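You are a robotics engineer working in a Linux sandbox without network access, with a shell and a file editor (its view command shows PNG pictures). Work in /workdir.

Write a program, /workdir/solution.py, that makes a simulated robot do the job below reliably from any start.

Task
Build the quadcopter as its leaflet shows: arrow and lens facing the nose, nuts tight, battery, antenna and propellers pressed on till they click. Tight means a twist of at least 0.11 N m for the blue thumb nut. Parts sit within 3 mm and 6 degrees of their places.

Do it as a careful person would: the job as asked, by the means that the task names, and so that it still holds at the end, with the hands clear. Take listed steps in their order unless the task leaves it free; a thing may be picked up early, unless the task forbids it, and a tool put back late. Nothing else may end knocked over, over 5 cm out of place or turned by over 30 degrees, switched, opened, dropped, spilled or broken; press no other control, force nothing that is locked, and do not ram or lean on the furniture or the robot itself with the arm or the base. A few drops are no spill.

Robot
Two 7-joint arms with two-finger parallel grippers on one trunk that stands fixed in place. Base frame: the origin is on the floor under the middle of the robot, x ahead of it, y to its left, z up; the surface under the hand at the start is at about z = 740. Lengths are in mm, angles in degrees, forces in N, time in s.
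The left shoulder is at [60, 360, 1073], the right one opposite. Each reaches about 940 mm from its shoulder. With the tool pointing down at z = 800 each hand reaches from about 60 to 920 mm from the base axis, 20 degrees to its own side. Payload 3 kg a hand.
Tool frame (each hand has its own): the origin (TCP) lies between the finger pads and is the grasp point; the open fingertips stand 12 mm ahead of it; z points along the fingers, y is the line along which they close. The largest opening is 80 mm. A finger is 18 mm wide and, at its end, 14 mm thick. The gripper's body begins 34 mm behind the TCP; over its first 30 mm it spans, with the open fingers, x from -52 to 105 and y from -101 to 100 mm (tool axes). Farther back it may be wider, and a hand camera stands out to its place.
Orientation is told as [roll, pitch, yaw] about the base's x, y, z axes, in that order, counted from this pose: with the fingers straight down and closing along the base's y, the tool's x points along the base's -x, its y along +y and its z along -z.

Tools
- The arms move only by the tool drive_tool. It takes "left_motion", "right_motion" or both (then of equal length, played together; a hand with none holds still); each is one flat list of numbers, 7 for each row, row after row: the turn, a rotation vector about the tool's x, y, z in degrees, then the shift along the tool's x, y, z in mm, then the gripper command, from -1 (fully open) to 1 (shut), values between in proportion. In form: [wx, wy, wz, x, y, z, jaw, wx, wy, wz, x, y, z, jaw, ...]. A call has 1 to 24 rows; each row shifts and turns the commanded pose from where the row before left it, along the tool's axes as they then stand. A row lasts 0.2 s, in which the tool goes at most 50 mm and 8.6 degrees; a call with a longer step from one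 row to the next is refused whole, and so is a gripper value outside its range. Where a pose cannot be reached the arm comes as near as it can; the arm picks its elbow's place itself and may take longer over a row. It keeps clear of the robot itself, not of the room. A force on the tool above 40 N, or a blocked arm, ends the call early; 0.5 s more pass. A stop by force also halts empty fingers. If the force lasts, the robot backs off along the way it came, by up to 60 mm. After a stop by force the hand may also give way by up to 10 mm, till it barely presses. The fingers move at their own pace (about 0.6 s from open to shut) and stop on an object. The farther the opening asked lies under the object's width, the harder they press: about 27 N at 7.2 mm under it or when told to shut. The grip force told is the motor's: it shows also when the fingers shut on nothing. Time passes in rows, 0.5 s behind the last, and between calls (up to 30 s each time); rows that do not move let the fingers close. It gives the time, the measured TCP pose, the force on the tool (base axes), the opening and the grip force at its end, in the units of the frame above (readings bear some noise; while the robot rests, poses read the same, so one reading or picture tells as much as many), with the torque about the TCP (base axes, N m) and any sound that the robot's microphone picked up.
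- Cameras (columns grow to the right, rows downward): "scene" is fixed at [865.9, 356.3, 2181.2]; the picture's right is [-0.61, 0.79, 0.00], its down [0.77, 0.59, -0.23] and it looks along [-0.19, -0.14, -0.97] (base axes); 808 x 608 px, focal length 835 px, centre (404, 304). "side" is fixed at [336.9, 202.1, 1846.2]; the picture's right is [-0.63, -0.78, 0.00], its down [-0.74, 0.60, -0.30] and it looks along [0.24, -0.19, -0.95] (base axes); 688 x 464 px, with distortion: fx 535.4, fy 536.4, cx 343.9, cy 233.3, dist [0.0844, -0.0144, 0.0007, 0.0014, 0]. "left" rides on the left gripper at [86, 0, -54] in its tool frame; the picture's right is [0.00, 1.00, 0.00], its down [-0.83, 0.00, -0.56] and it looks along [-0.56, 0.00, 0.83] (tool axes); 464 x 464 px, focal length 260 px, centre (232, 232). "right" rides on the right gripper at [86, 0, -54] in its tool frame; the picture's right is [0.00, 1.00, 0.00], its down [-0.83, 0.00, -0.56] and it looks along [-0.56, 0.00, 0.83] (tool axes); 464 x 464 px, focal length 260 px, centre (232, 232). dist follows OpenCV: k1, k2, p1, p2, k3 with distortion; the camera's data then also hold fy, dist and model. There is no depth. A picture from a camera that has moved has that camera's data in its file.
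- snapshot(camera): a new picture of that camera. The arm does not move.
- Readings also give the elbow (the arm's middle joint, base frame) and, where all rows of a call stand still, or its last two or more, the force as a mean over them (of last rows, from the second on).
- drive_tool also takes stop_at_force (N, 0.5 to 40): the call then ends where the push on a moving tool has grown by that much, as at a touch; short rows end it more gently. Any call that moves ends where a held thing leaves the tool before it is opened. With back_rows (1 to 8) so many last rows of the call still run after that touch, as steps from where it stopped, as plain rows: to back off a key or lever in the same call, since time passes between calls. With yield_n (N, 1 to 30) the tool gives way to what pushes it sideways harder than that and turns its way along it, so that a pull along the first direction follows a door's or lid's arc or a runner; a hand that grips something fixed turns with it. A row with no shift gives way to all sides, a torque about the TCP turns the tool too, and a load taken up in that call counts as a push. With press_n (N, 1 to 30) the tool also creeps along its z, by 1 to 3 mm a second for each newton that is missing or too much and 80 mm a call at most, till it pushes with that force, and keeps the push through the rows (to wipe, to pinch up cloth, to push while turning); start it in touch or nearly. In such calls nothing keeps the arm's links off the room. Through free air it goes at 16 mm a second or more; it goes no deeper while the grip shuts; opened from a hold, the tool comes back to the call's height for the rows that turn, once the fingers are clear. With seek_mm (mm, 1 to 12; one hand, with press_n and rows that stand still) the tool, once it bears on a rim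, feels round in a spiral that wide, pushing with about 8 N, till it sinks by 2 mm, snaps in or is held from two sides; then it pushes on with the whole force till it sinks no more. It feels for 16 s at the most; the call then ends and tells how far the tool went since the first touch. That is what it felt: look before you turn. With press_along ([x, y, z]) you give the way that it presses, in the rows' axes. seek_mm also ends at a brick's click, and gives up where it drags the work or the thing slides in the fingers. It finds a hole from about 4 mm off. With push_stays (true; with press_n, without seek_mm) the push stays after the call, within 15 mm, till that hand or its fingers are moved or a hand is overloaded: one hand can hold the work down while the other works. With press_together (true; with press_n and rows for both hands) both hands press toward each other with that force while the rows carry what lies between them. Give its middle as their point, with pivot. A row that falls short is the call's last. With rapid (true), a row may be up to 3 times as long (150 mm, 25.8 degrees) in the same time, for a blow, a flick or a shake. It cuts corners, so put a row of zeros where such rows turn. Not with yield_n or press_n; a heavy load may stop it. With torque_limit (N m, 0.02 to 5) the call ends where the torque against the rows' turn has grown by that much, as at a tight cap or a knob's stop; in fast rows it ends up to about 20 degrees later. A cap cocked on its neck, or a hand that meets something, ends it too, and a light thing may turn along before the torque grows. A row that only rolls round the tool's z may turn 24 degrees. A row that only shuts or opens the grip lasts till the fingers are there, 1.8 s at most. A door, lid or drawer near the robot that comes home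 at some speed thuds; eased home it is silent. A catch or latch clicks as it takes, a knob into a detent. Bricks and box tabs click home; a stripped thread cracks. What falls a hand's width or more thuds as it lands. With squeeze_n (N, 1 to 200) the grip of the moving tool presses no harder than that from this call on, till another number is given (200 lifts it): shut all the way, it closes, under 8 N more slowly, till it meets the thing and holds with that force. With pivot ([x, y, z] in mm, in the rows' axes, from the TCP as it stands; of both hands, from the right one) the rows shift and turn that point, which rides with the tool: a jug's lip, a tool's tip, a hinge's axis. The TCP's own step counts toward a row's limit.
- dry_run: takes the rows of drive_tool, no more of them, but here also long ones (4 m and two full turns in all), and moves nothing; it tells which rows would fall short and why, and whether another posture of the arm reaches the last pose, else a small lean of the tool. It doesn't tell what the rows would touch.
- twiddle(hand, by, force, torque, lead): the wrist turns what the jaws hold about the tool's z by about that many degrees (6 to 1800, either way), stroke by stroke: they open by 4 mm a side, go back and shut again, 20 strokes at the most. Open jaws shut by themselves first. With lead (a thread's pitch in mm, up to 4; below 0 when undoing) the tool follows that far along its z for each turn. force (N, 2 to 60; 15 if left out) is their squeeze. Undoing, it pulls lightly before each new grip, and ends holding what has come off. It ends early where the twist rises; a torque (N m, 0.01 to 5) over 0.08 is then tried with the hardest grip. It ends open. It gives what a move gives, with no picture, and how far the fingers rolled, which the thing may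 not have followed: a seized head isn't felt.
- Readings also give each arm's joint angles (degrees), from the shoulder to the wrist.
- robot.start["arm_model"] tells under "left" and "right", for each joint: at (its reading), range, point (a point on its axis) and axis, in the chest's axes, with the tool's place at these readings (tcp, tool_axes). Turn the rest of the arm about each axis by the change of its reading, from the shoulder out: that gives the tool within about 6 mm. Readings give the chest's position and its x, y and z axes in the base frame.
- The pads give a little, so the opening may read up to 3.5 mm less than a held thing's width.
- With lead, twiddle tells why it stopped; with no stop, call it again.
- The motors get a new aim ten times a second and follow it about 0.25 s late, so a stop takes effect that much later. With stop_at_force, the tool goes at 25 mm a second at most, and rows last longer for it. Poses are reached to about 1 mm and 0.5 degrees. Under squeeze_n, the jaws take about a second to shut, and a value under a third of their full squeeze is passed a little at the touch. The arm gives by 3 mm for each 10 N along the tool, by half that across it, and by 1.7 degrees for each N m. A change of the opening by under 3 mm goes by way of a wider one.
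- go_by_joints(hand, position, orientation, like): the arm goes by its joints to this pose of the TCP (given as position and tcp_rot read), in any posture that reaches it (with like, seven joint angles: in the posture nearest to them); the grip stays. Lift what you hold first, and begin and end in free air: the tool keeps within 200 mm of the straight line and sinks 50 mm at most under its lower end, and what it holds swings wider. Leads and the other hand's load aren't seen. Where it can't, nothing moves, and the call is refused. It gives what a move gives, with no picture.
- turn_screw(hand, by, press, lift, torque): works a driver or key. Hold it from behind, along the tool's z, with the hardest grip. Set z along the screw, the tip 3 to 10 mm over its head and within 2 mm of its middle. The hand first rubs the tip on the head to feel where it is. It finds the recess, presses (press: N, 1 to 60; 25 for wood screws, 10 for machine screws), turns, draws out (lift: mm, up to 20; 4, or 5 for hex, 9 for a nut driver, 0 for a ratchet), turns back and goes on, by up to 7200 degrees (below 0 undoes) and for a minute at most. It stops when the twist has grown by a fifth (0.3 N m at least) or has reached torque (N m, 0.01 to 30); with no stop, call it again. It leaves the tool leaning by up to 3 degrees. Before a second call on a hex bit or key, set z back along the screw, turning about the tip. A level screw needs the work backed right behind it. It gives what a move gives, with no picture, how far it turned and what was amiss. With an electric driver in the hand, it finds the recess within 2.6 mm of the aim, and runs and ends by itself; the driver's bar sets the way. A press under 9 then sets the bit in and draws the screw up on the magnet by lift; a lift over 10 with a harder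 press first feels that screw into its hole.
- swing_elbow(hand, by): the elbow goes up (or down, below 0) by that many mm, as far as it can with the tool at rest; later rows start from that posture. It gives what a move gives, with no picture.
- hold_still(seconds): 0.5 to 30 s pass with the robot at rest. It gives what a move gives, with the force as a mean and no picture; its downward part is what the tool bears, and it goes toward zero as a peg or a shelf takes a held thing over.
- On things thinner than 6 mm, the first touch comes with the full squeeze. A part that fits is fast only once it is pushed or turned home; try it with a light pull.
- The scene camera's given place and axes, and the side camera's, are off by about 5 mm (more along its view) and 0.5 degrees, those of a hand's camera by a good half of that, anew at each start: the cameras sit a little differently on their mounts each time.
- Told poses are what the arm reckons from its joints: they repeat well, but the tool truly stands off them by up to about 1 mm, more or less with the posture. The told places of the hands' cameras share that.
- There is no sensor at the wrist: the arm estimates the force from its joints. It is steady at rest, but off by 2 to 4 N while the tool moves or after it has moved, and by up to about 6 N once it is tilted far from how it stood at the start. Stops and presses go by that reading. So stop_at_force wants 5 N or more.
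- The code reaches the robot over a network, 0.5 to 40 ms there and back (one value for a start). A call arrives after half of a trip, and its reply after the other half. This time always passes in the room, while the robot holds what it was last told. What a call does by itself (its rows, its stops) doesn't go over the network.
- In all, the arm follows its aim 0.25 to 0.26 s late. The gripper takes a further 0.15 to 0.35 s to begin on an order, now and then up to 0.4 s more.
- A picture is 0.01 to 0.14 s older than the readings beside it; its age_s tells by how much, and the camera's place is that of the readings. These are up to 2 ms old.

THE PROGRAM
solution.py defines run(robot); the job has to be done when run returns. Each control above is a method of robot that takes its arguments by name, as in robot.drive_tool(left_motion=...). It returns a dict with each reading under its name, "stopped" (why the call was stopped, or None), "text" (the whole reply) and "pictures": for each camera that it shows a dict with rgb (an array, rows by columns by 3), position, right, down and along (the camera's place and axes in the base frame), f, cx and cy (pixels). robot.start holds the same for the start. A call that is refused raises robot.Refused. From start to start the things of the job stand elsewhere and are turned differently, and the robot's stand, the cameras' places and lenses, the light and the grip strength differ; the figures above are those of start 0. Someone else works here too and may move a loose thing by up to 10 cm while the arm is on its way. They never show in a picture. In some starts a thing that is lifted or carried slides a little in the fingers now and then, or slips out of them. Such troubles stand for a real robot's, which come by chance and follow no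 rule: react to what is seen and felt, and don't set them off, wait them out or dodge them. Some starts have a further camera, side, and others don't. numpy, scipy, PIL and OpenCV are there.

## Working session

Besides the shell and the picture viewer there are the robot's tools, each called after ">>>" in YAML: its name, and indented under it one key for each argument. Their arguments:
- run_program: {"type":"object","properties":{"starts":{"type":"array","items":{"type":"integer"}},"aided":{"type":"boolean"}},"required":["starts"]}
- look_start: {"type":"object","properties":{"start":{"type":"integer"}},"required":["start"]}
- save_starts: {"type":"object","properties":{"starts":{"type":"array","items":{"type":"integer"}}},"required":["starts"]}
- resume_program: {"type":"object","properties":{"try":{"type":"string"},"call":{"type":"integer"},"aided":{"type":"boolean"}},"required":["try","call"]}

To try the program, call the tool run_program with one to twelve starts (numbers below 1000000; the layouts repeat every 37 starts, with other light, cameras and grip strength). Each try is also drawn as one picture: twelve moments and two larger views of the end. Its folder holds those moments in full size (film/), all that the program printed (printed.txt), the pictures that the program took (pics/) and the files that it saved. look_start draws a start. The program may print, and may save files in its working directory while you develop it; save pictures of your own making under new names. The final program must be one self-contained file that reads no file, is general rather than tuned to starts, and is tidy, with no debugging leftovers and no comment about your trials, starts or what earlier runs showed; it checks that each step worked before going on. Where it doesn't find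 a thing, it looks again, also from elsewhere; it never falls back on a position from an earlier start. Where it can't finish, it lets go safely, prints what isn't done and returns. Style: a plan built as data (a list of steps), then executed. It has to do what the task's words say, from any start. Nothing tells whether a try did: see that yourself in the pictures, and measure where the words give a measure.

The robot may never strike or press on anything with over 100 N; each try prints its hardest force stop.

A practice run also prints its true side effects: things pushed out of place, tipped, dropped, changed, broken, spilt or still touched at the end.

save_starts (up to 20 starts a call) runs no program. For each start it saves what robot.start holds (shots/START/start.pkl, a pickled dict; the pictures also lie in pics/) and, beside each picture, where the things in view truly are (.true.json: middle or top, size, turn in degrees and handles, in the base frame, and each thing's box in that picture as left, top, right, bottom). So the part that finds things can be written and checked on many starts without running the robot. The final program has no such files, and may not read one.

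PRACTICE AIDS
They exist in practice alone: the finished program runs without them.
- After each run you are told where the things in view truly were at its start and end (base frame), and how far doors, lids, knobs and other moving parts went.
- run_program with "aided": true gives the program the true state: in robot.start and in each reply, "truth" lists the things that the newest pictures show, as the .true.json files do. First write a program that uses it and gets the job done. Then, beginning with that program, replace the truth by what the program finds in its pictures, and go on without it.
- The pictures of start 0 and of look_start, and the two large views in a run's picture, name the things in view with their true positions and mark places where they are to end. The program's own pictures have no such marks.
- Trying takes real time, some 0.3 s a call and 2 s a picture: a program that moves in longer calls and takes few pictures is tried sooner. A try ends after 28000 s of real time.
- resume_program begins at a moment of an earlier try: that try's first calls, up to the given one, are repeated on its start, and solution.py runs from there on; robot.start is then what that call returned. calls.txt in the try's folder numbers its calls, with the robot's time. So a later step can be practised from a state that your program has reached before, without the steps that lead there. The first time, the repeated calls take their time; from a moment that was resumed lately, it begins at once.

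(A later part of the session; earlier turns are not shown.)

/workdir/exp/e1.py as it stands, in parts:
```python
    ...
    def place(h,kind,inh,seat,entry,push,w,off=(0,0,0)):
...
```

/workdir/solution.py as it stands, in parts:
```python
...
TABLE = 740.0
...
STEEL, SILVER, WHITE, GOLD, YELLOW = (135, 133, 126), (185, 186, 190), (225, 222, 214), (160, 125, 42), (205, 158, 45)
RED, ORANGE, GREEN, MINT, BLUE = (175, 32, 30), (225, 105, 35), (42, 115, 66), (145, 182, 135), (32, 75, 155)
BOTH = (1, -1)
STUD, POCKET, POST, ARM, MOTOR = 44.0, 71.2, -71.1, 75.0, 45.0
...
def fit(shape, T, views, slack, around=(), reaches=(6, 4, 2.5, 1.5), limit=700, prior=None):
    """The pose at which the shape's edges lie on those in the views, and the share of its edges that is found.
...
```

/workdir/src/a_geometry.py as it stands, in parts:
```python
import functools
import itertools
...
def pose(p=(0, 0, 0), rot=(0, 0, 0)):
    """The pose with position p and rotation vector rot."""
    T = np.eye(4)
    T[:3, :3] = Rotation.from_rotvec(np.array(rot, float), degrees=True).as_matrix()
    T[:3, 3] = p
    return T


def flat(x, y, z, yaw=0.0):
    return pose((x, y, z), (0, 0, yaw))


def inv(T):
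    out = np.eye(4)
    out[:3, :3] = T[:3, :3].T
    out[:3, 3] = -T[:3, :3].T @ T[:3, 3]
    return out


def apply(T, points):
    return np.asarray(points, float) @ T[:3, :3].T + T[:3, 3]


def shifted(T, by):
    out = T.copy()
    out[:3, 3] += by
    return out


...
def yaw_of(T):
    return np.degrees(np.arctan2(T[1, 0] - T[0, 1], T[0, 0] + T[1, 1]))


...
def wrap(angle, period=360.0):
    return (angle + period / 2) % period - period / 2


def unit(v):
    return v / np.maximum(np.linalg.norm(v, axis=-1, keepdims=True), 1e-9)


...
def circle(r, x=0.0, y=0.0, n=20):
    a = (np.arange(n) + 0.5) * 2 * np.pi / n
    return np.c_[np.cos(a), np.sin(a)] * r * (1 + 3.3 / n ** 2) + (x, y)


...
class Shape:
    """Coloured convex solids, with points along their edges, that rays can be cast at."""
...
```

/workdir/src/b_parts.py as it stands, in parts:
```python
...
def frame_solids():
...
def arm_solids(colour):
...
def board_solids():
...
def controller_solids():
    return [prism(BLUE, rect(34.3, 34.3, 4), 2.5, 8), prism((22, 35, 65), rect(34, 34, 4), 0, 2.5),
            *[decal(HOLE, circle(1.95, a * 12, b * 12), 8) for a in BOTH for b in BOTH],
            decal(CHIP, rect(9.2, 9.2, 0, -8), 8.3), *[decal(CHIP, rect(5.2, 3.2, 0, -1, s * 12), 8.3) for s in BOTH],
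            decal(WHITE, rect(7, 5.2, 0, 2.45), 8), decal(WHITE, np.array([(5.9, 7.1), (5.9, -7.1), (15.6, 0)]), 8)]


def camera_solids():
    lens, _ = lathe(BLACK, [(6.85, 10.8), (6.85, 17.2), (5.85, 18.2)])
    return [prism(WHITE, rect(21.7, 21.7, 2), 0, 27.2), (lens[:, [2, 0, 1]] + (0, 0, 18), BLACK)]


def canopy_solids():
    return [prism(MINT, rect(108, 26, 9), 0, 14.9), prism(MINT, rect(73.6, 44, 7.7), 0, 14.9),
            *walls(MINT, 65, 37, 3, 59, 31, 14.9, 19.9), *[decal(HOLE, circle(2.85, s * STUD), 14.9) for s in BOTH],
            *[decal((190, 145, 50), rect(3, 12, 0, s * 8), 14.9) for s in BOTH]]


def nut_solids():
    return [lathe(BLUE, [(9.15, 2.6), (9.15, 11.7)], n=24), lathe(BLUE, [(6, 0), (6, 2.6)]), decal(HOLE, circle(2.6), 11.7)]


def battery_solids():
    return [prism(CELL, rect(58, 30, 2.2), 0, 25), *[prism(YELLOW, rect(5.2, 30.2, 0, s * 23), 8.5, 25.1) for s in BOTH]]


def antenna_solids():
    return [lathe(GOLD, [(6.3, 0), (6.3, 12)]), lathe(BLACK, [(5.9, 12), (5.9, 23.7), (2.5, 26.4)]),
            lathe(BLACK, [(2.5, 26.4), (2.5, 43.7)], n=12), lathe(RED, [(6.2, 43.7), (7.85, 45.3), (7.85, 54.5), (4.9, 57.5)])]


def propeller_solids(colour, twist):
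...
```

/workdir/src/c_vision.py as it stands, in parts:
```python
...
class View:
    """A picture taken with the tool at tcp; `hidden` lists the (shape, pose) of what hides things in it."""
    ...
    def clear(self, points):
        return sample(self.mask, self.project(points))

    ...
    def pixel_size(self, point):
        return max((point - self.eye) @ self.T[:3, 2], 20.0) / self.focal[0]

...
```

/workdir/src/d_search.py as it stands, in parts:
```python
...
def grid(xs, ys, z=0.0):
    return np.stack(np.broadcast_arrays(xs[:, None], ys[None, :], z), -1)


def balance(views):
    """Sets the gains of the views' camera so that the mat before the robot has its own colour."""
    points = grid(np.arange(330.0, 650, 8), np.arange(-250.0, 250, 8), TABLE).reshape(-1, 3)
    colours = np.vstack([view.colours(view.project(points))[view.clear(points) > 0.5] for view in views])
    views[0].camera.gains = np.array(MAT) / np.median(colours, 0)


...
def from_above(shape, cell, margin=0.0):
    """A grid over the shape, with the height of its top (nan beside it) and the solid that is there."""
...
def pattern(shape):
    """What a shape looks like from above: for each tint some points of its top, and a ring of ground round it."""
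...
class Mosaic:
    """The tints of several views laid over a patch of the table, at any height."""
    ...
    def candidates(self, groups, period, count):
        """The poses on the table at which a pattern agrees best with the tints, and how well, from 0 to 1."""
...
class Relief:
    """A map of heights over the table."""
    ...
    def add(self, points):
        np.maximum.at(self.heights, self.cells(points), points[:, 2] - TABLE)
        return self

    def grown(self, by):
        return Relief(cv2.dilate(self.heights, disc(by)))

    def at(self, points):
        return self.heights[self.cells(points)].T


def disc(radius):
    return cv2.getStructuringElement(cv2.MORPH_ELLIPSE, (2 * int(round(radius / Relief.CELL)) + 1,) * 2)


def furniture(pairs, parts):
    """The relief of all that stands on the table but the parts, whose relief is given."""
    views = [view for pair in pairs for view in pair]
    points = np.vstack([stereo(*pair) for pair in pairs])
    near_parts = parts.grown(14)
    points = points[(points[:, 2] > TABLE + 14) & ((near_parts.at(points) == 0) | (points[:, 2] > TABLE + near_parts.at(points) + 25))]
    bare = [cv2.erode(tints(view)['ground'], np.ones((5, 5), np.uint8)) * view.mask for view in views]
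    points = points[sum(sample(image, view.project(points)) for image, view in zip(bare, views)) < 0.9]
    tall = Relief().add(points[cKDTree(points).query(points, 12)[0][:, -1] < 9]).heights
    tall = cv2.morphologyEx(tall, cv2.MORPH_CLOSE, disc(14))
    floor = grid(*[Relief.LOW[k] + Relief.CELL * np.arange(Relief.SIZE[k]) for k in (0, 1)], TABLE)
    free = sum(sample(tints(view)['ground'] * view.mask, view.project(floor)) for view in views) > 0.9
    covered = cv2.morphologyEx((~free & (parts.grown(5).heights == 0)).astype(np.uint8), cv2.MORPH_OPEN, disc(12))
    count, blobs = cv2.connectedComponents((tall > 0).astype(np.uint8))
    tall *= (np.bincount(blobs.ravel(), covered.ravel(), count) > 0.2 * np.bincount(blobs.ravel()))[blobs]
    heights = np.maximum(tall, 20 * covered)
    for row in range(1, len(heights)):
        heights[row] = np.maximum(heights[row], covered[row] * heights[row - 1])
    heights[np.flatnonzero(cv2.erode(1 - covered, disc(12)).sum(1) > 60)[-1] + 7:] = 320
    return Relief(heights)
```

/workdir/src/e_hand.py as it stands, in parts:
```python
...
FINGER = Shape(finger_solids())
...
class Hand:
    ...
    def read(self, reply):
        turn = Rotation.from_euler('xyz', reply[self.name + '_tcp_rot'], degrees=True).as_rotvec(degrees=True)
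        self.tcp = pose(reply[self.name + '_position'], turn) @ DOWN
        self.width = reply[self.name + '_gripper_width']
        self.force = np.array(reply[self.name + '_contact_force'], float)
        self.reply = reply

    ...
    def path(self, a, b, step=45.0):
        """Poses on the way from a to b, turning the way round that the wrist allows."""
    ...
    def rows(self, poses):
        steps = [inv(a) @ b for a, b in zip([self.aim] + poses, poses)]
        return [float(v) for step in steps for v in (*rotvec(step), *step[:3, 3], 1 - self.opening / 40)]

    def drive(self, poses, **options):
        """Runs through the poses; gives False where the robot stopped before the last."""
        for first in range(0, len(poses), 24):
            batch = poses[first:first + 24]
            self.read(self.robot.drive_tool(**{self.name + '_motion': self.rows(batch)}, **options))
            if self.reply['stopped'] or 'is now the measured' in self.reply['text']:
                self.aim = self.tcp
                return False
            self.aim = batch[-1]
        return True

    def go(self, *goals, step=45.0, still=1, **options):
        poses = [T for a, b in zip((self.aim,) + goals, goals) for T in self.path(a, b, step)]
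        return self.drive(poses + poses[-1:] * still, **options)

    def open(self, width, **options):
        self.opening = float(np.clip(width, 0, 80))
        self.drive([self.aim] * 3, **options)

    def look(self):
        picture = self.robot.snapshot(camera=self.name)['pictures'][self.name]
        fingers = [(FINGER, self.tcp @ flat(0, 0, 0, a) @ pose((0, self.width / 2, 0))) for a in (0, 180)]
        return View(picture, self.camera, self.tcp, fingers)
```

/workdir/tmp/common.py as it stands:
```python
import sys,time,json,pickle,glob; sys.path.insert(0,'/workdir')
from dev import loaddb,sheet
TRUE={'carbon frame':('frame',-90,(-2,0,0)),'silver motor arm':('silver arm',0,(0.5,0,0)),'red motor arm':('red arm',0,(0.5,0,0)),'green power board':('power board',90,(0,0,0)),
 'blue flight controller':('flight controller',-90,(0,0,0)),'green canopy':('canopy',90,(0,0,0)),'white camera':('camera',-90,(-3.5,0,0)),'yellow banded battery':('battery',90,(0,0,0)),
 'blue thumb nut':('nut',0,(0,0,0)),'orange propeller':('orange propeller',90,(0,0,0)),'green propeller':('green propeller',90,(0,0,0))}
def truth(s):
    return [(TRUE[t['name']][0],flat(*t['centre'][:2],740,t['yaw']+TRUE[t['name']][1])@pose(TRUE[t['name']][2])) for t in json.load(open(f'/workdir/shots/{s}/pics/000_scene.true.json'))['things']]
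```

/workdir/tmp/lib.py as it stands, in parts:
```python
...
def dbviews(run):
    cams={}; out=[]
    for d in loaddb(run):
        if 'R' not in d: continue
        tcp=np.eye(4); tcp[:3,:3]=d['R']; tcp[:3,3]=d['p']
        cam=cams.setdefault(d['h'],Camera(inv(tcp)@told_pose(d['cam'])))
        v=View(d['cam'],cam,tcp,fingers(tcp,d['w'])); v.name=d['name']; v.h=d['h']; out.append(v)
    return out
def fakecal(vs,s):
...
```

View /workdir/tmp/m.png

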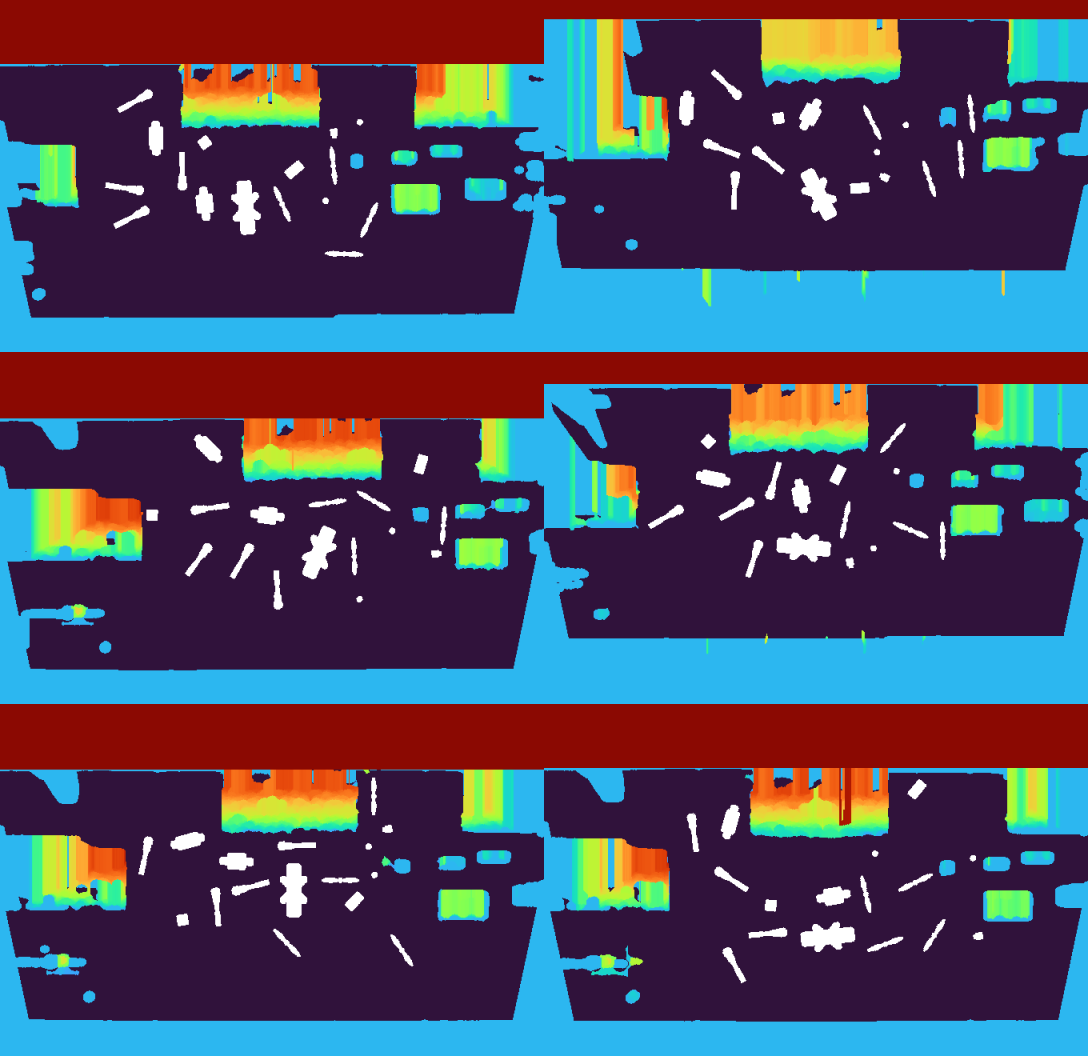

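```bash
cd /workdir && python - <<'EOF'
s=open('src/d_search.py').read()
a=s.index("    count, blobs = cv2.connectedComponents")
s=s[:a]+'''    count, blobs = cv2.connectedComponents((tall > 0).astype(np.uint8))
    based = np.bincount(blobs.ravel(), cv2.dilate(covered, disc(30)).ravel(), count) > 0.3 * np.bincount(blobs.ravel())
    heights = np.maximum(tall * based[blobs], 20 * covered)
    tents = cv2.morphologyEx(cv2.morphologyEx(covered, cv2.MORPH_CLOSE, disc(18)), cv2.MORPH_OPEN, np.ones((52, 52), np.uint8))
    slope = np.zeros(Relief.SIZE[1])
    for row in np.flatnonzero(floor[:, 0, 0] > 450):
        slope = np.minimum(slope + 1.8 * Relief.CELL, 290) * tents[row]
        heights[row] = np.maximum(heights[row], slope)
    heights[np.flatnonzero(cv2.erode(1 - covered, disc(12)).sum(1) > 60)[-1] + 7:] = 320
    return Relief(heights)
'''
open('src/d_search.py','w').write(s)
s=open('src/e_hand.py').read()
a=s.index("    def drive(self")
s=s[:a]+'''    def drive(self, poses, **options):
        """Runs through the poses; gives False where the robot stopped before the last."""
        for first in range(0, len(poses), 24):
            batch = poses[first:first + 24]
            self.read(self.robot.drive_tool(**{self.name + '_motion': self.rows(batch)}, **options))
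            if "on the row's line" in self.reply['text']:
                way = unit(batch[-1][:3, 3] - self.aim[:3, 3])
                self.aim = min(batch, key=lambda T: np.linalg.norm(T[:3, 3] - self.tcp[:3, 3]))
                self.aim = shifted(self.aim, way * (way @ (self.tcp - self.aim)[:3, 3]))
                return False
            if self.reply['stopped'] or 'is now the measured' in self.reply['text']:
                self.aim = self.tcp
                return False
            self.aim = batch[-1]
        return True

    def poses(self, goals, step=45.0):
        return [T for a, b in zip([self.aim, *goals], goals) for T in self.path(a, b, step)]

    def go(self, *goals, step=45.0, still=1, **options):
        poses = self.poses(goals, step)
        return self.drive(poses + poses[-1:] * still, **options)

    def set_jaws(self, opening, **options):
        self.opening = float(np.clip(opening, 0, 80))
        self.drive([self.aim] * 3, **options)

    def look(self):
        picture = self.robot.snapshot(camera=self.name)['pictures'][self.name]
        fingers = [(FINGER, self.tcp @ flat(0, 0, 0, a) @ pose((0, self.width / 2, 0))) for a in (0, 180)]
        return View(picture, self.camera, self.tcp, fingers)


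def box_points(xs, ys, z, spacing):
    sides = [np.linspace(a, b, int(np.ceil((b - a) / spacing)) + 1) for a, b in (xs, ys)]
    return grid(*sides, z).reshape(-1, 3)


FINGER_POINTS = np.vstack([box_points((-5.5, 5.5), (0, 14), 12.5, 4), box_points((-9, 9), (0, 14), 9, 4.5),
                           box_points((-10, 10), (19, 19), -9, 4), box_points((-11, 11), (26, 26), -20, 4)])
BODY_POINTS = np.vstack([box_points((-20, 20), (-101, 101), -35, 9), box_points((-52, -27), (-16, 16), -47, 9),
                         box_points((74, 110), (-13, 13), -51, 9), box_points((28, 74), (0, 0), -72, 9),
                         box_points((-32, 32), (-103, 103), -62, 16), box_points((-32, 32), (-103, 103), -100, 32),
                         *[np.c_[circle(r), np.full(20, z)] for r, z in ((50, -110), (58, -160), (64, -220), (64, -280))]])


def finger_points(opening):
    one = FINGER_POINTS + (0, opening / 2, 0)
    return np.vstack([one, one * (1, -1, 1)])
'''
open('src/e_hand.py','w').write(s)
EOF
cat > src/f_kit.py <<'EOF'


# ---------------------------------------------------------------- the kinds of parts and the plan

class Kind:
    """A kind of part. It looks the same after a turn by `period`; a grip is (x, y, z, yaw, width).

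    It is put on with one of its `grips`; the `spare` ones only serve to fetch it from an awkward place."""

    def __init__(self, name, count, solids, period, grips, spare, entry=0.0):
        self.name, self.count, self.solids, self.period, self.entry = name, count, solids, period, entry
        self.grips, self.spare = grips, spare
        self.shape = Shape(solids)
        self.pattern = pattern(self.shape)
        top = from_above(self.shape, 1.5)[0]
        self.top = top[np.isfinite(top[..., 2])]
        self.radius = np.linalg.norm(self.top[:, :2], axis=1).max()
        self.twins = [flat(0, 0, 0, yaw) for yaw in range(0, 360, period)]


def all_round(x, z, width):
    return [(x, 0, z, yaw, width) for yaw in range(0, 180, 30)]


ROUND = 20
ARM_GRIPS = [(-17, 0, 14.3, 0, 15.5)], [(-48, 0, 14.3, 0, 16), (2, 0, 14.3, 0, 15), *all_round(MOTOR, 26, 28)]
PROPELLER_GRIPS = [(0, 0, 13.8, 0, 15.8)], [g for s in BOTH for g in ((0, 0, 13.8, s * 15, 17), (s * 29, 0, 13.8, 0, 16))]
KINDS = {kind.name: kind for kind in (
    Kind('frame', 1, frame_solids(), 360, [(POCKET, 0, 17.5, 0, 28.5)], all_round(STUD, 30, 5) + all_round(-STUD, 30, 5)),
    Kind('red arm', 2, arm_solids(RED), 360, *ARM_GRIPS, 8),
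    Kind('silver arm', 2, arm_solids(SILVER), 360, *ARM_GRIPS, 8),
    Kind('canopy', 1, canopy_solids(), 180, [(0, 0, 14.5, 0, 44)],
         [(46, 0, 14.5, 0, 26), (-46, 0, 14.5, 0, 26), (0, 0, 28, 90, 65)], 32),
    Kind('power board', 1, board_solids(), 180, [(0, 0, 14, 0, 52.8)],
         [(42, 0, 14, 0, 24.8), (-42, 0, 14, 0, 24.8), (0, 12, 21.5, 90, 27.2), (0, -12, 21.5, 90, 27.2)], 40),
    Kind('battery', 1, battery_solids(), 180, [(0, 0, 19.5, 0, 30)], [(0, 0, 16, 90, 58)], 5),
    Kind('orange propeller', 2, propeller_solids(ORANGE, 1), 180, *PROPELLER_GRIPS, 9),
    Kind('green propeller', 2, propeller_solids(MINT, -1), 180, *PROPELLER_GRIPS, 9),
    Kind('flight controller', 1, controller_solids(), 360, [(0, 0, 14, 0, 34.3)], [(0, 0, 14, 90, 34.3)], 9),
    Kind('antenna', 1, antenna_solids(), ROUND, [(0, 0, 25, 0, 11.8)], [(0, 0, 48, 0, 15.7)], 8.5),
    Kind('nut', 2, nut_solids(), ROUND, [(0, 0, 18.5, 0, 18.3)], [(0, 0, 14, 0, 18.3)], 17),
    Kind('camera', 1, camera_solids(), 360, [(0, 0, 23, 0, 21.7)], [(3.7, 0, 24, 90, 29)], 8.5))}

Step = collections.namedtuple('Step', 'name kind base seat finish')
CORNERS = (('front right', 'red', 'orange', -45), ('front left', 'silver', 'green', 45),
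           ('rear left', 'red', 'orange', 135), ('rear right', 'silver', 'green', -135))


def make_plan():
    """The leaflet's steps: each puts a part of some kind at a seat on an earlier step's part."""
    return [
        *[Step(f'{corner} arm', f'{motor} arm', 'frame', flat(0, 0, 0, yaw) @ flat(ARM, 0, 0), 'lay')
          for corner, motor, _, yaw in CORNERS],
        Step('power board', 'power board', 'frame', flat(0, 0, 12), 'lay'),
        Step('flight controller', 'flight controller', 'power board', flat(0, 0, 8), 'lay'),
        Step('camera', 'camera', 'frame', flat(POCKET, 0, 3.7), 'lay'),
        Step('canopy', 'canopy', 'frame', flat(0, 0, 20), 'lay'),
        Step('front nut', 'nut', 'frame', flat(STUD, 0, 34.9), 'screw'),
        Step('rear nut', 'nut', 'frame', flat(-STUD, 0, 34.9), 'screw'),
        Step('battery', 'battery', 'canopy', flat(0, 0, 14.9), 'click'),
        Step('antenna', 'antenna', 'frame', flat(POST, 0, 11.8), 'click'),
        *[Step(f'{corner} propeller', f'{blade} propeller', f'{corner} arm', flat(MOTOR, 0, 32, 90), 'click')
          for corner, _, blade, _ in CORNERS]]


class Part:
    def __init__(self, kind, T):
        self.kind, self.T = kind, T

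    @property
    def thing(self):
        return self.kind.shape, self.T
EOF
sed -i 's/^import functools/import collections\nimport functools/' src/a_geometry.py
cat > src/g_bench.py <<'EOF'


# ---------------------------------------------------------------- what is known of the bench

ON_TABLE = (6, 6, 0.3, 0.3, 0.3, 15)


class Room:
    """Tells how deep a hand, and what it holds, would come into a relief."""

    def __init__(self, furniture, parts):
        loose = Relief()
        for part in parts:
            loose.add(apply(part.T, part.kind.top))
        self.near, self.far, self.wide = (Relief(np.maximum(furniture.grown(a).heights, loose.grown(b).heights))
                                          for a, b in ((5, 2.5), (10, 5), (25, 12)))

    def depth(self, poses, opening, load=np.zeros((0, 3)), wide=False):
        """For each pose; `load` are points in the tool's axes. With `wide`, a good way round things is asked for."""
        poses = np.array(poses)
        depths = []
        for points, relief, gap in ((np.vstack([finger_points(opening), load]), self.near, 0), (BODY_POINTS, self.far, 3)):
            points = points @ poses[:, :3, :3].transpose(0, 2, 1) + poses[:, None, :3, 3]
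            heights = (self.wide if wide else relief).at(points)
            depths.append((heights + (heights > 0) * (gap + 10 * wide) + TABLE - points[..., 2]).max(1))
        return np.maximum(np.max(depths, 0), 0)


class Bench:
    """The furniture, the loose parts, and the parts of the drone under the names of their steps."""

    def __init__(self):
        self.furniture, self.loose, self.built = Relief(), [], {}

    def parts(self, but=None):
        return [part for part in (*self.loose, *self.built.values()) if part is not but]

    def room(self, but=None):
        return Room(self.furniture, self.parts(but))

    def around(self, part):
        return [other.thing for other in self.parts(part)
                if np.linalg.norm((other.T - part.T)[:2, 3]) < other.kind.radius + part.kind.radius + 30]

    def drone(self):
        """The built parts as one kind, in the frame's axes."""
        back = inv(self.built['frame'].T)
        solids = [(apply(back @ part.T, points), colour) for part in self.built.values() for points, colour in part.kind.solids]
        return Kind('drone', 1, solids, 360, [], [])

    def move_drone(self, T):
        change = T @ inv(self.built['frame'].T)
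        for part in self.built.values():
            part.T = change @ part.T


def best_views(views, point, count=4):
    """The nearest views that show the point, from places well apart."""
    chosen = []
    for view in sorted(views, key=lambda view: np.linalg.norm(view.eye - point)):
        if view.clear(point[None])[0] > 0.5 and (len(views) <= count or all(np.linalg.norm(view.eye - v.eye) > 60 for v in chosen)):
            chosen.append(view)
    return chosen[:count]


def search(kind, mosaic, taken=()):
    """The places where the mosaic's views show a part of this kind apart from the taken parts: (score, pose), best first."""
    occupied = Relief()
    for part in taken:
        occupied.add(apply(part.T, part.kind.top))
    turns = {'camera': range(0, 360, 45), 'flight controller': range(0, 360, 90)}.get(kind.name, (0,))
    found = []
    for T, agreement in mosaic.candidates(kind.pattern, kind.period, 20 if kind.name == 'camera' else kind.count + 6):
        views = best_views(mosaic.views, T[:3, 3])
        if views and agreement > 0.4 and (occupied.at(apply(T, kind.top)) > 0).mean() < 0.3:
            reach = max(3, 4 / views[0].pixel_size(T[:3, 3]))
            T, support = max((fit(kind.shape, T @ flat(0, 0, 0, turn), views, ON_TABLE, (), (reach, reach / 1.5, 2, 1.5), 150)
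                              for turn in turns), key=lambda result: result[1])
            found.append((support * agreement ** 0.5, T))
    kept = []
    for score, T in sorted(found, key=lambda result: -result[0]):
        if (occupied.at(apply(T, kind.top)) > 0).mean() < 0.3:
            occupied.add(apply(T, kind.top))
            kept.append((score, T))
    return kept
EOF
cat > tmp/t9.py <<'EOF'
exec(open('/workdir/tmp/lib.py').read())
for s in map(int,sys.argv[1:]):
    vs=dbviews(f'006_start{s}'); tr=truth(s)
    for h in ('left','right'): balance([v for v in vs if v.h==h])
    fakecal(vs,s); t=time.time(); M=Mosaic(vs,(250,-650),(1000,650)); parts=[]; out=[]
    for k,K in KINDS.items():
        f=search(K,M,parts); parts+=[Part(K,T) for _,T in f[:K.count]]
        for i,(sc,T) in enumerate(f[:K.count+1]):
            d=[(np.linalg.norm(t2[:2,3]-T[:2,3]),wrap(yaw_of(inv(t2)@T),K.period)) for k2,t2 in tr if k2==k]; d=min(d) if d else (0,0)
            out.append((f'{k[:6]} ' if i==0 else '')+(f'{sc:.2f}'+('' if d[0]<2 and (abs(d[1])<3 or K.period==ROUND) else f'!!{d}') if i<K.count else f'({sc:.2f})'))
    print(s,' '.join(out),round(time.time()-t))
    P=Relief()
    for p in parts: P.add(apply(p.T,p.kind.top))
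    F=furniture([(vs[i],vs[i+2]) for i in (0,1,4,5,8,9,12,13)],P)
    pickle.dump((F.heights,[(p.kind.name,p.T) for p in parts]),open(f'tmp/world{s}.pkl','wb'))
EOF
(python tmp/t9.py 0 4 7 > tmp/o1.txt 2>&1 & python tmp/t9.py 14 21 25 > tmp/o2.txt 2>&1; wait); cat tmp/o1.txt tmp/o2.txt | grep -v '^left\|^right'
```

```text
0 frame 0.76 (0.07) red ar 0.80 0.78 (0.18) silver 0.77 0.69 (0.20) canopy 0.85 (0.09) power  0.76 batter 0.77 (0.16) orange 0.83 0.81 (0.14) green  0.86 0.83 (0.05) flight 0.85 antenn 0.83 (0.17) nut 0.94 0.93 camera 0.85 (0.30) 20
4 frame 0.67 (0.05) red ar 0.77 0.72 (0.19) silver 0.76 0.65 (0.20) canopy 0.82 (0.06) power  0.72 (0.14) batter 0.60 (0.02) orange 0.78 0.64 (0.14) green  0.80 0.80 flight 0.83 antenn 0.84 (0.24) nut 0.93 0.89 (0.24) camera 0.76 (0.37) 16
7 frame 0.71 (0.09) red ar 0.77 0.66 (0.15) silver 0.77 0.73 (0.17) canopy 0.78 (0.08) power  0.74 (0.08) batter 0.69 (0.21) orange 0.83 0.82 (0.14) green  0.81 0.69 (0.09) flight 0.87 (0.20) antenn 0.75 (0.30) nut 0.96 0.83 (0.21) camera 0.70 (0.42) 17
14 frame 0.64 (0.05) red ar 0.64 0.60 (0.17) silver 0.58 0.57 (0.20) canopy 0.74 (0.05) power  0.54 (0.11) batter 0.68 (0.18) orange 0.72 0.71 (0.13) green  0.85 0.72 (0.10) flight 0.64!!(np.float64(2.165202776467752), np.float64(-0.08840919180903484)) antenn 0.76 (0.21) nut 0.90 0.82 camera 0.75 (0.30) 19
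21 frame 0.67 (0.07) red ar 0.64 0.59 (0.10) silver 0.68 0.67 (0.17) canopy 0.79 (0.06) power  0.69 (0.05) batter 0.58 (0.08) orange 0.72 0.63 (0.06) green  0.83 0.73 (0.07) flight 0.74 (0.22) antenn 0.72 (0.22) nut 0.88 0.82 (0.28) camera 0.81 (0.44) 18
25 frame 0.72 (0.06) red ar 0.71 0.67 (0.09) silver 0.74 0.65 (0.17) canopy 0.80 (0.06) power  0.59 (0.06) batter 0.55 (0.20) orange 0.79 0.79 green  0.87 0.81 flight 0.86 (0.21) antenn 0.70 (0.24) nut 0.87 0.85 (0.15) camera 0.72 (0.31) 19
```

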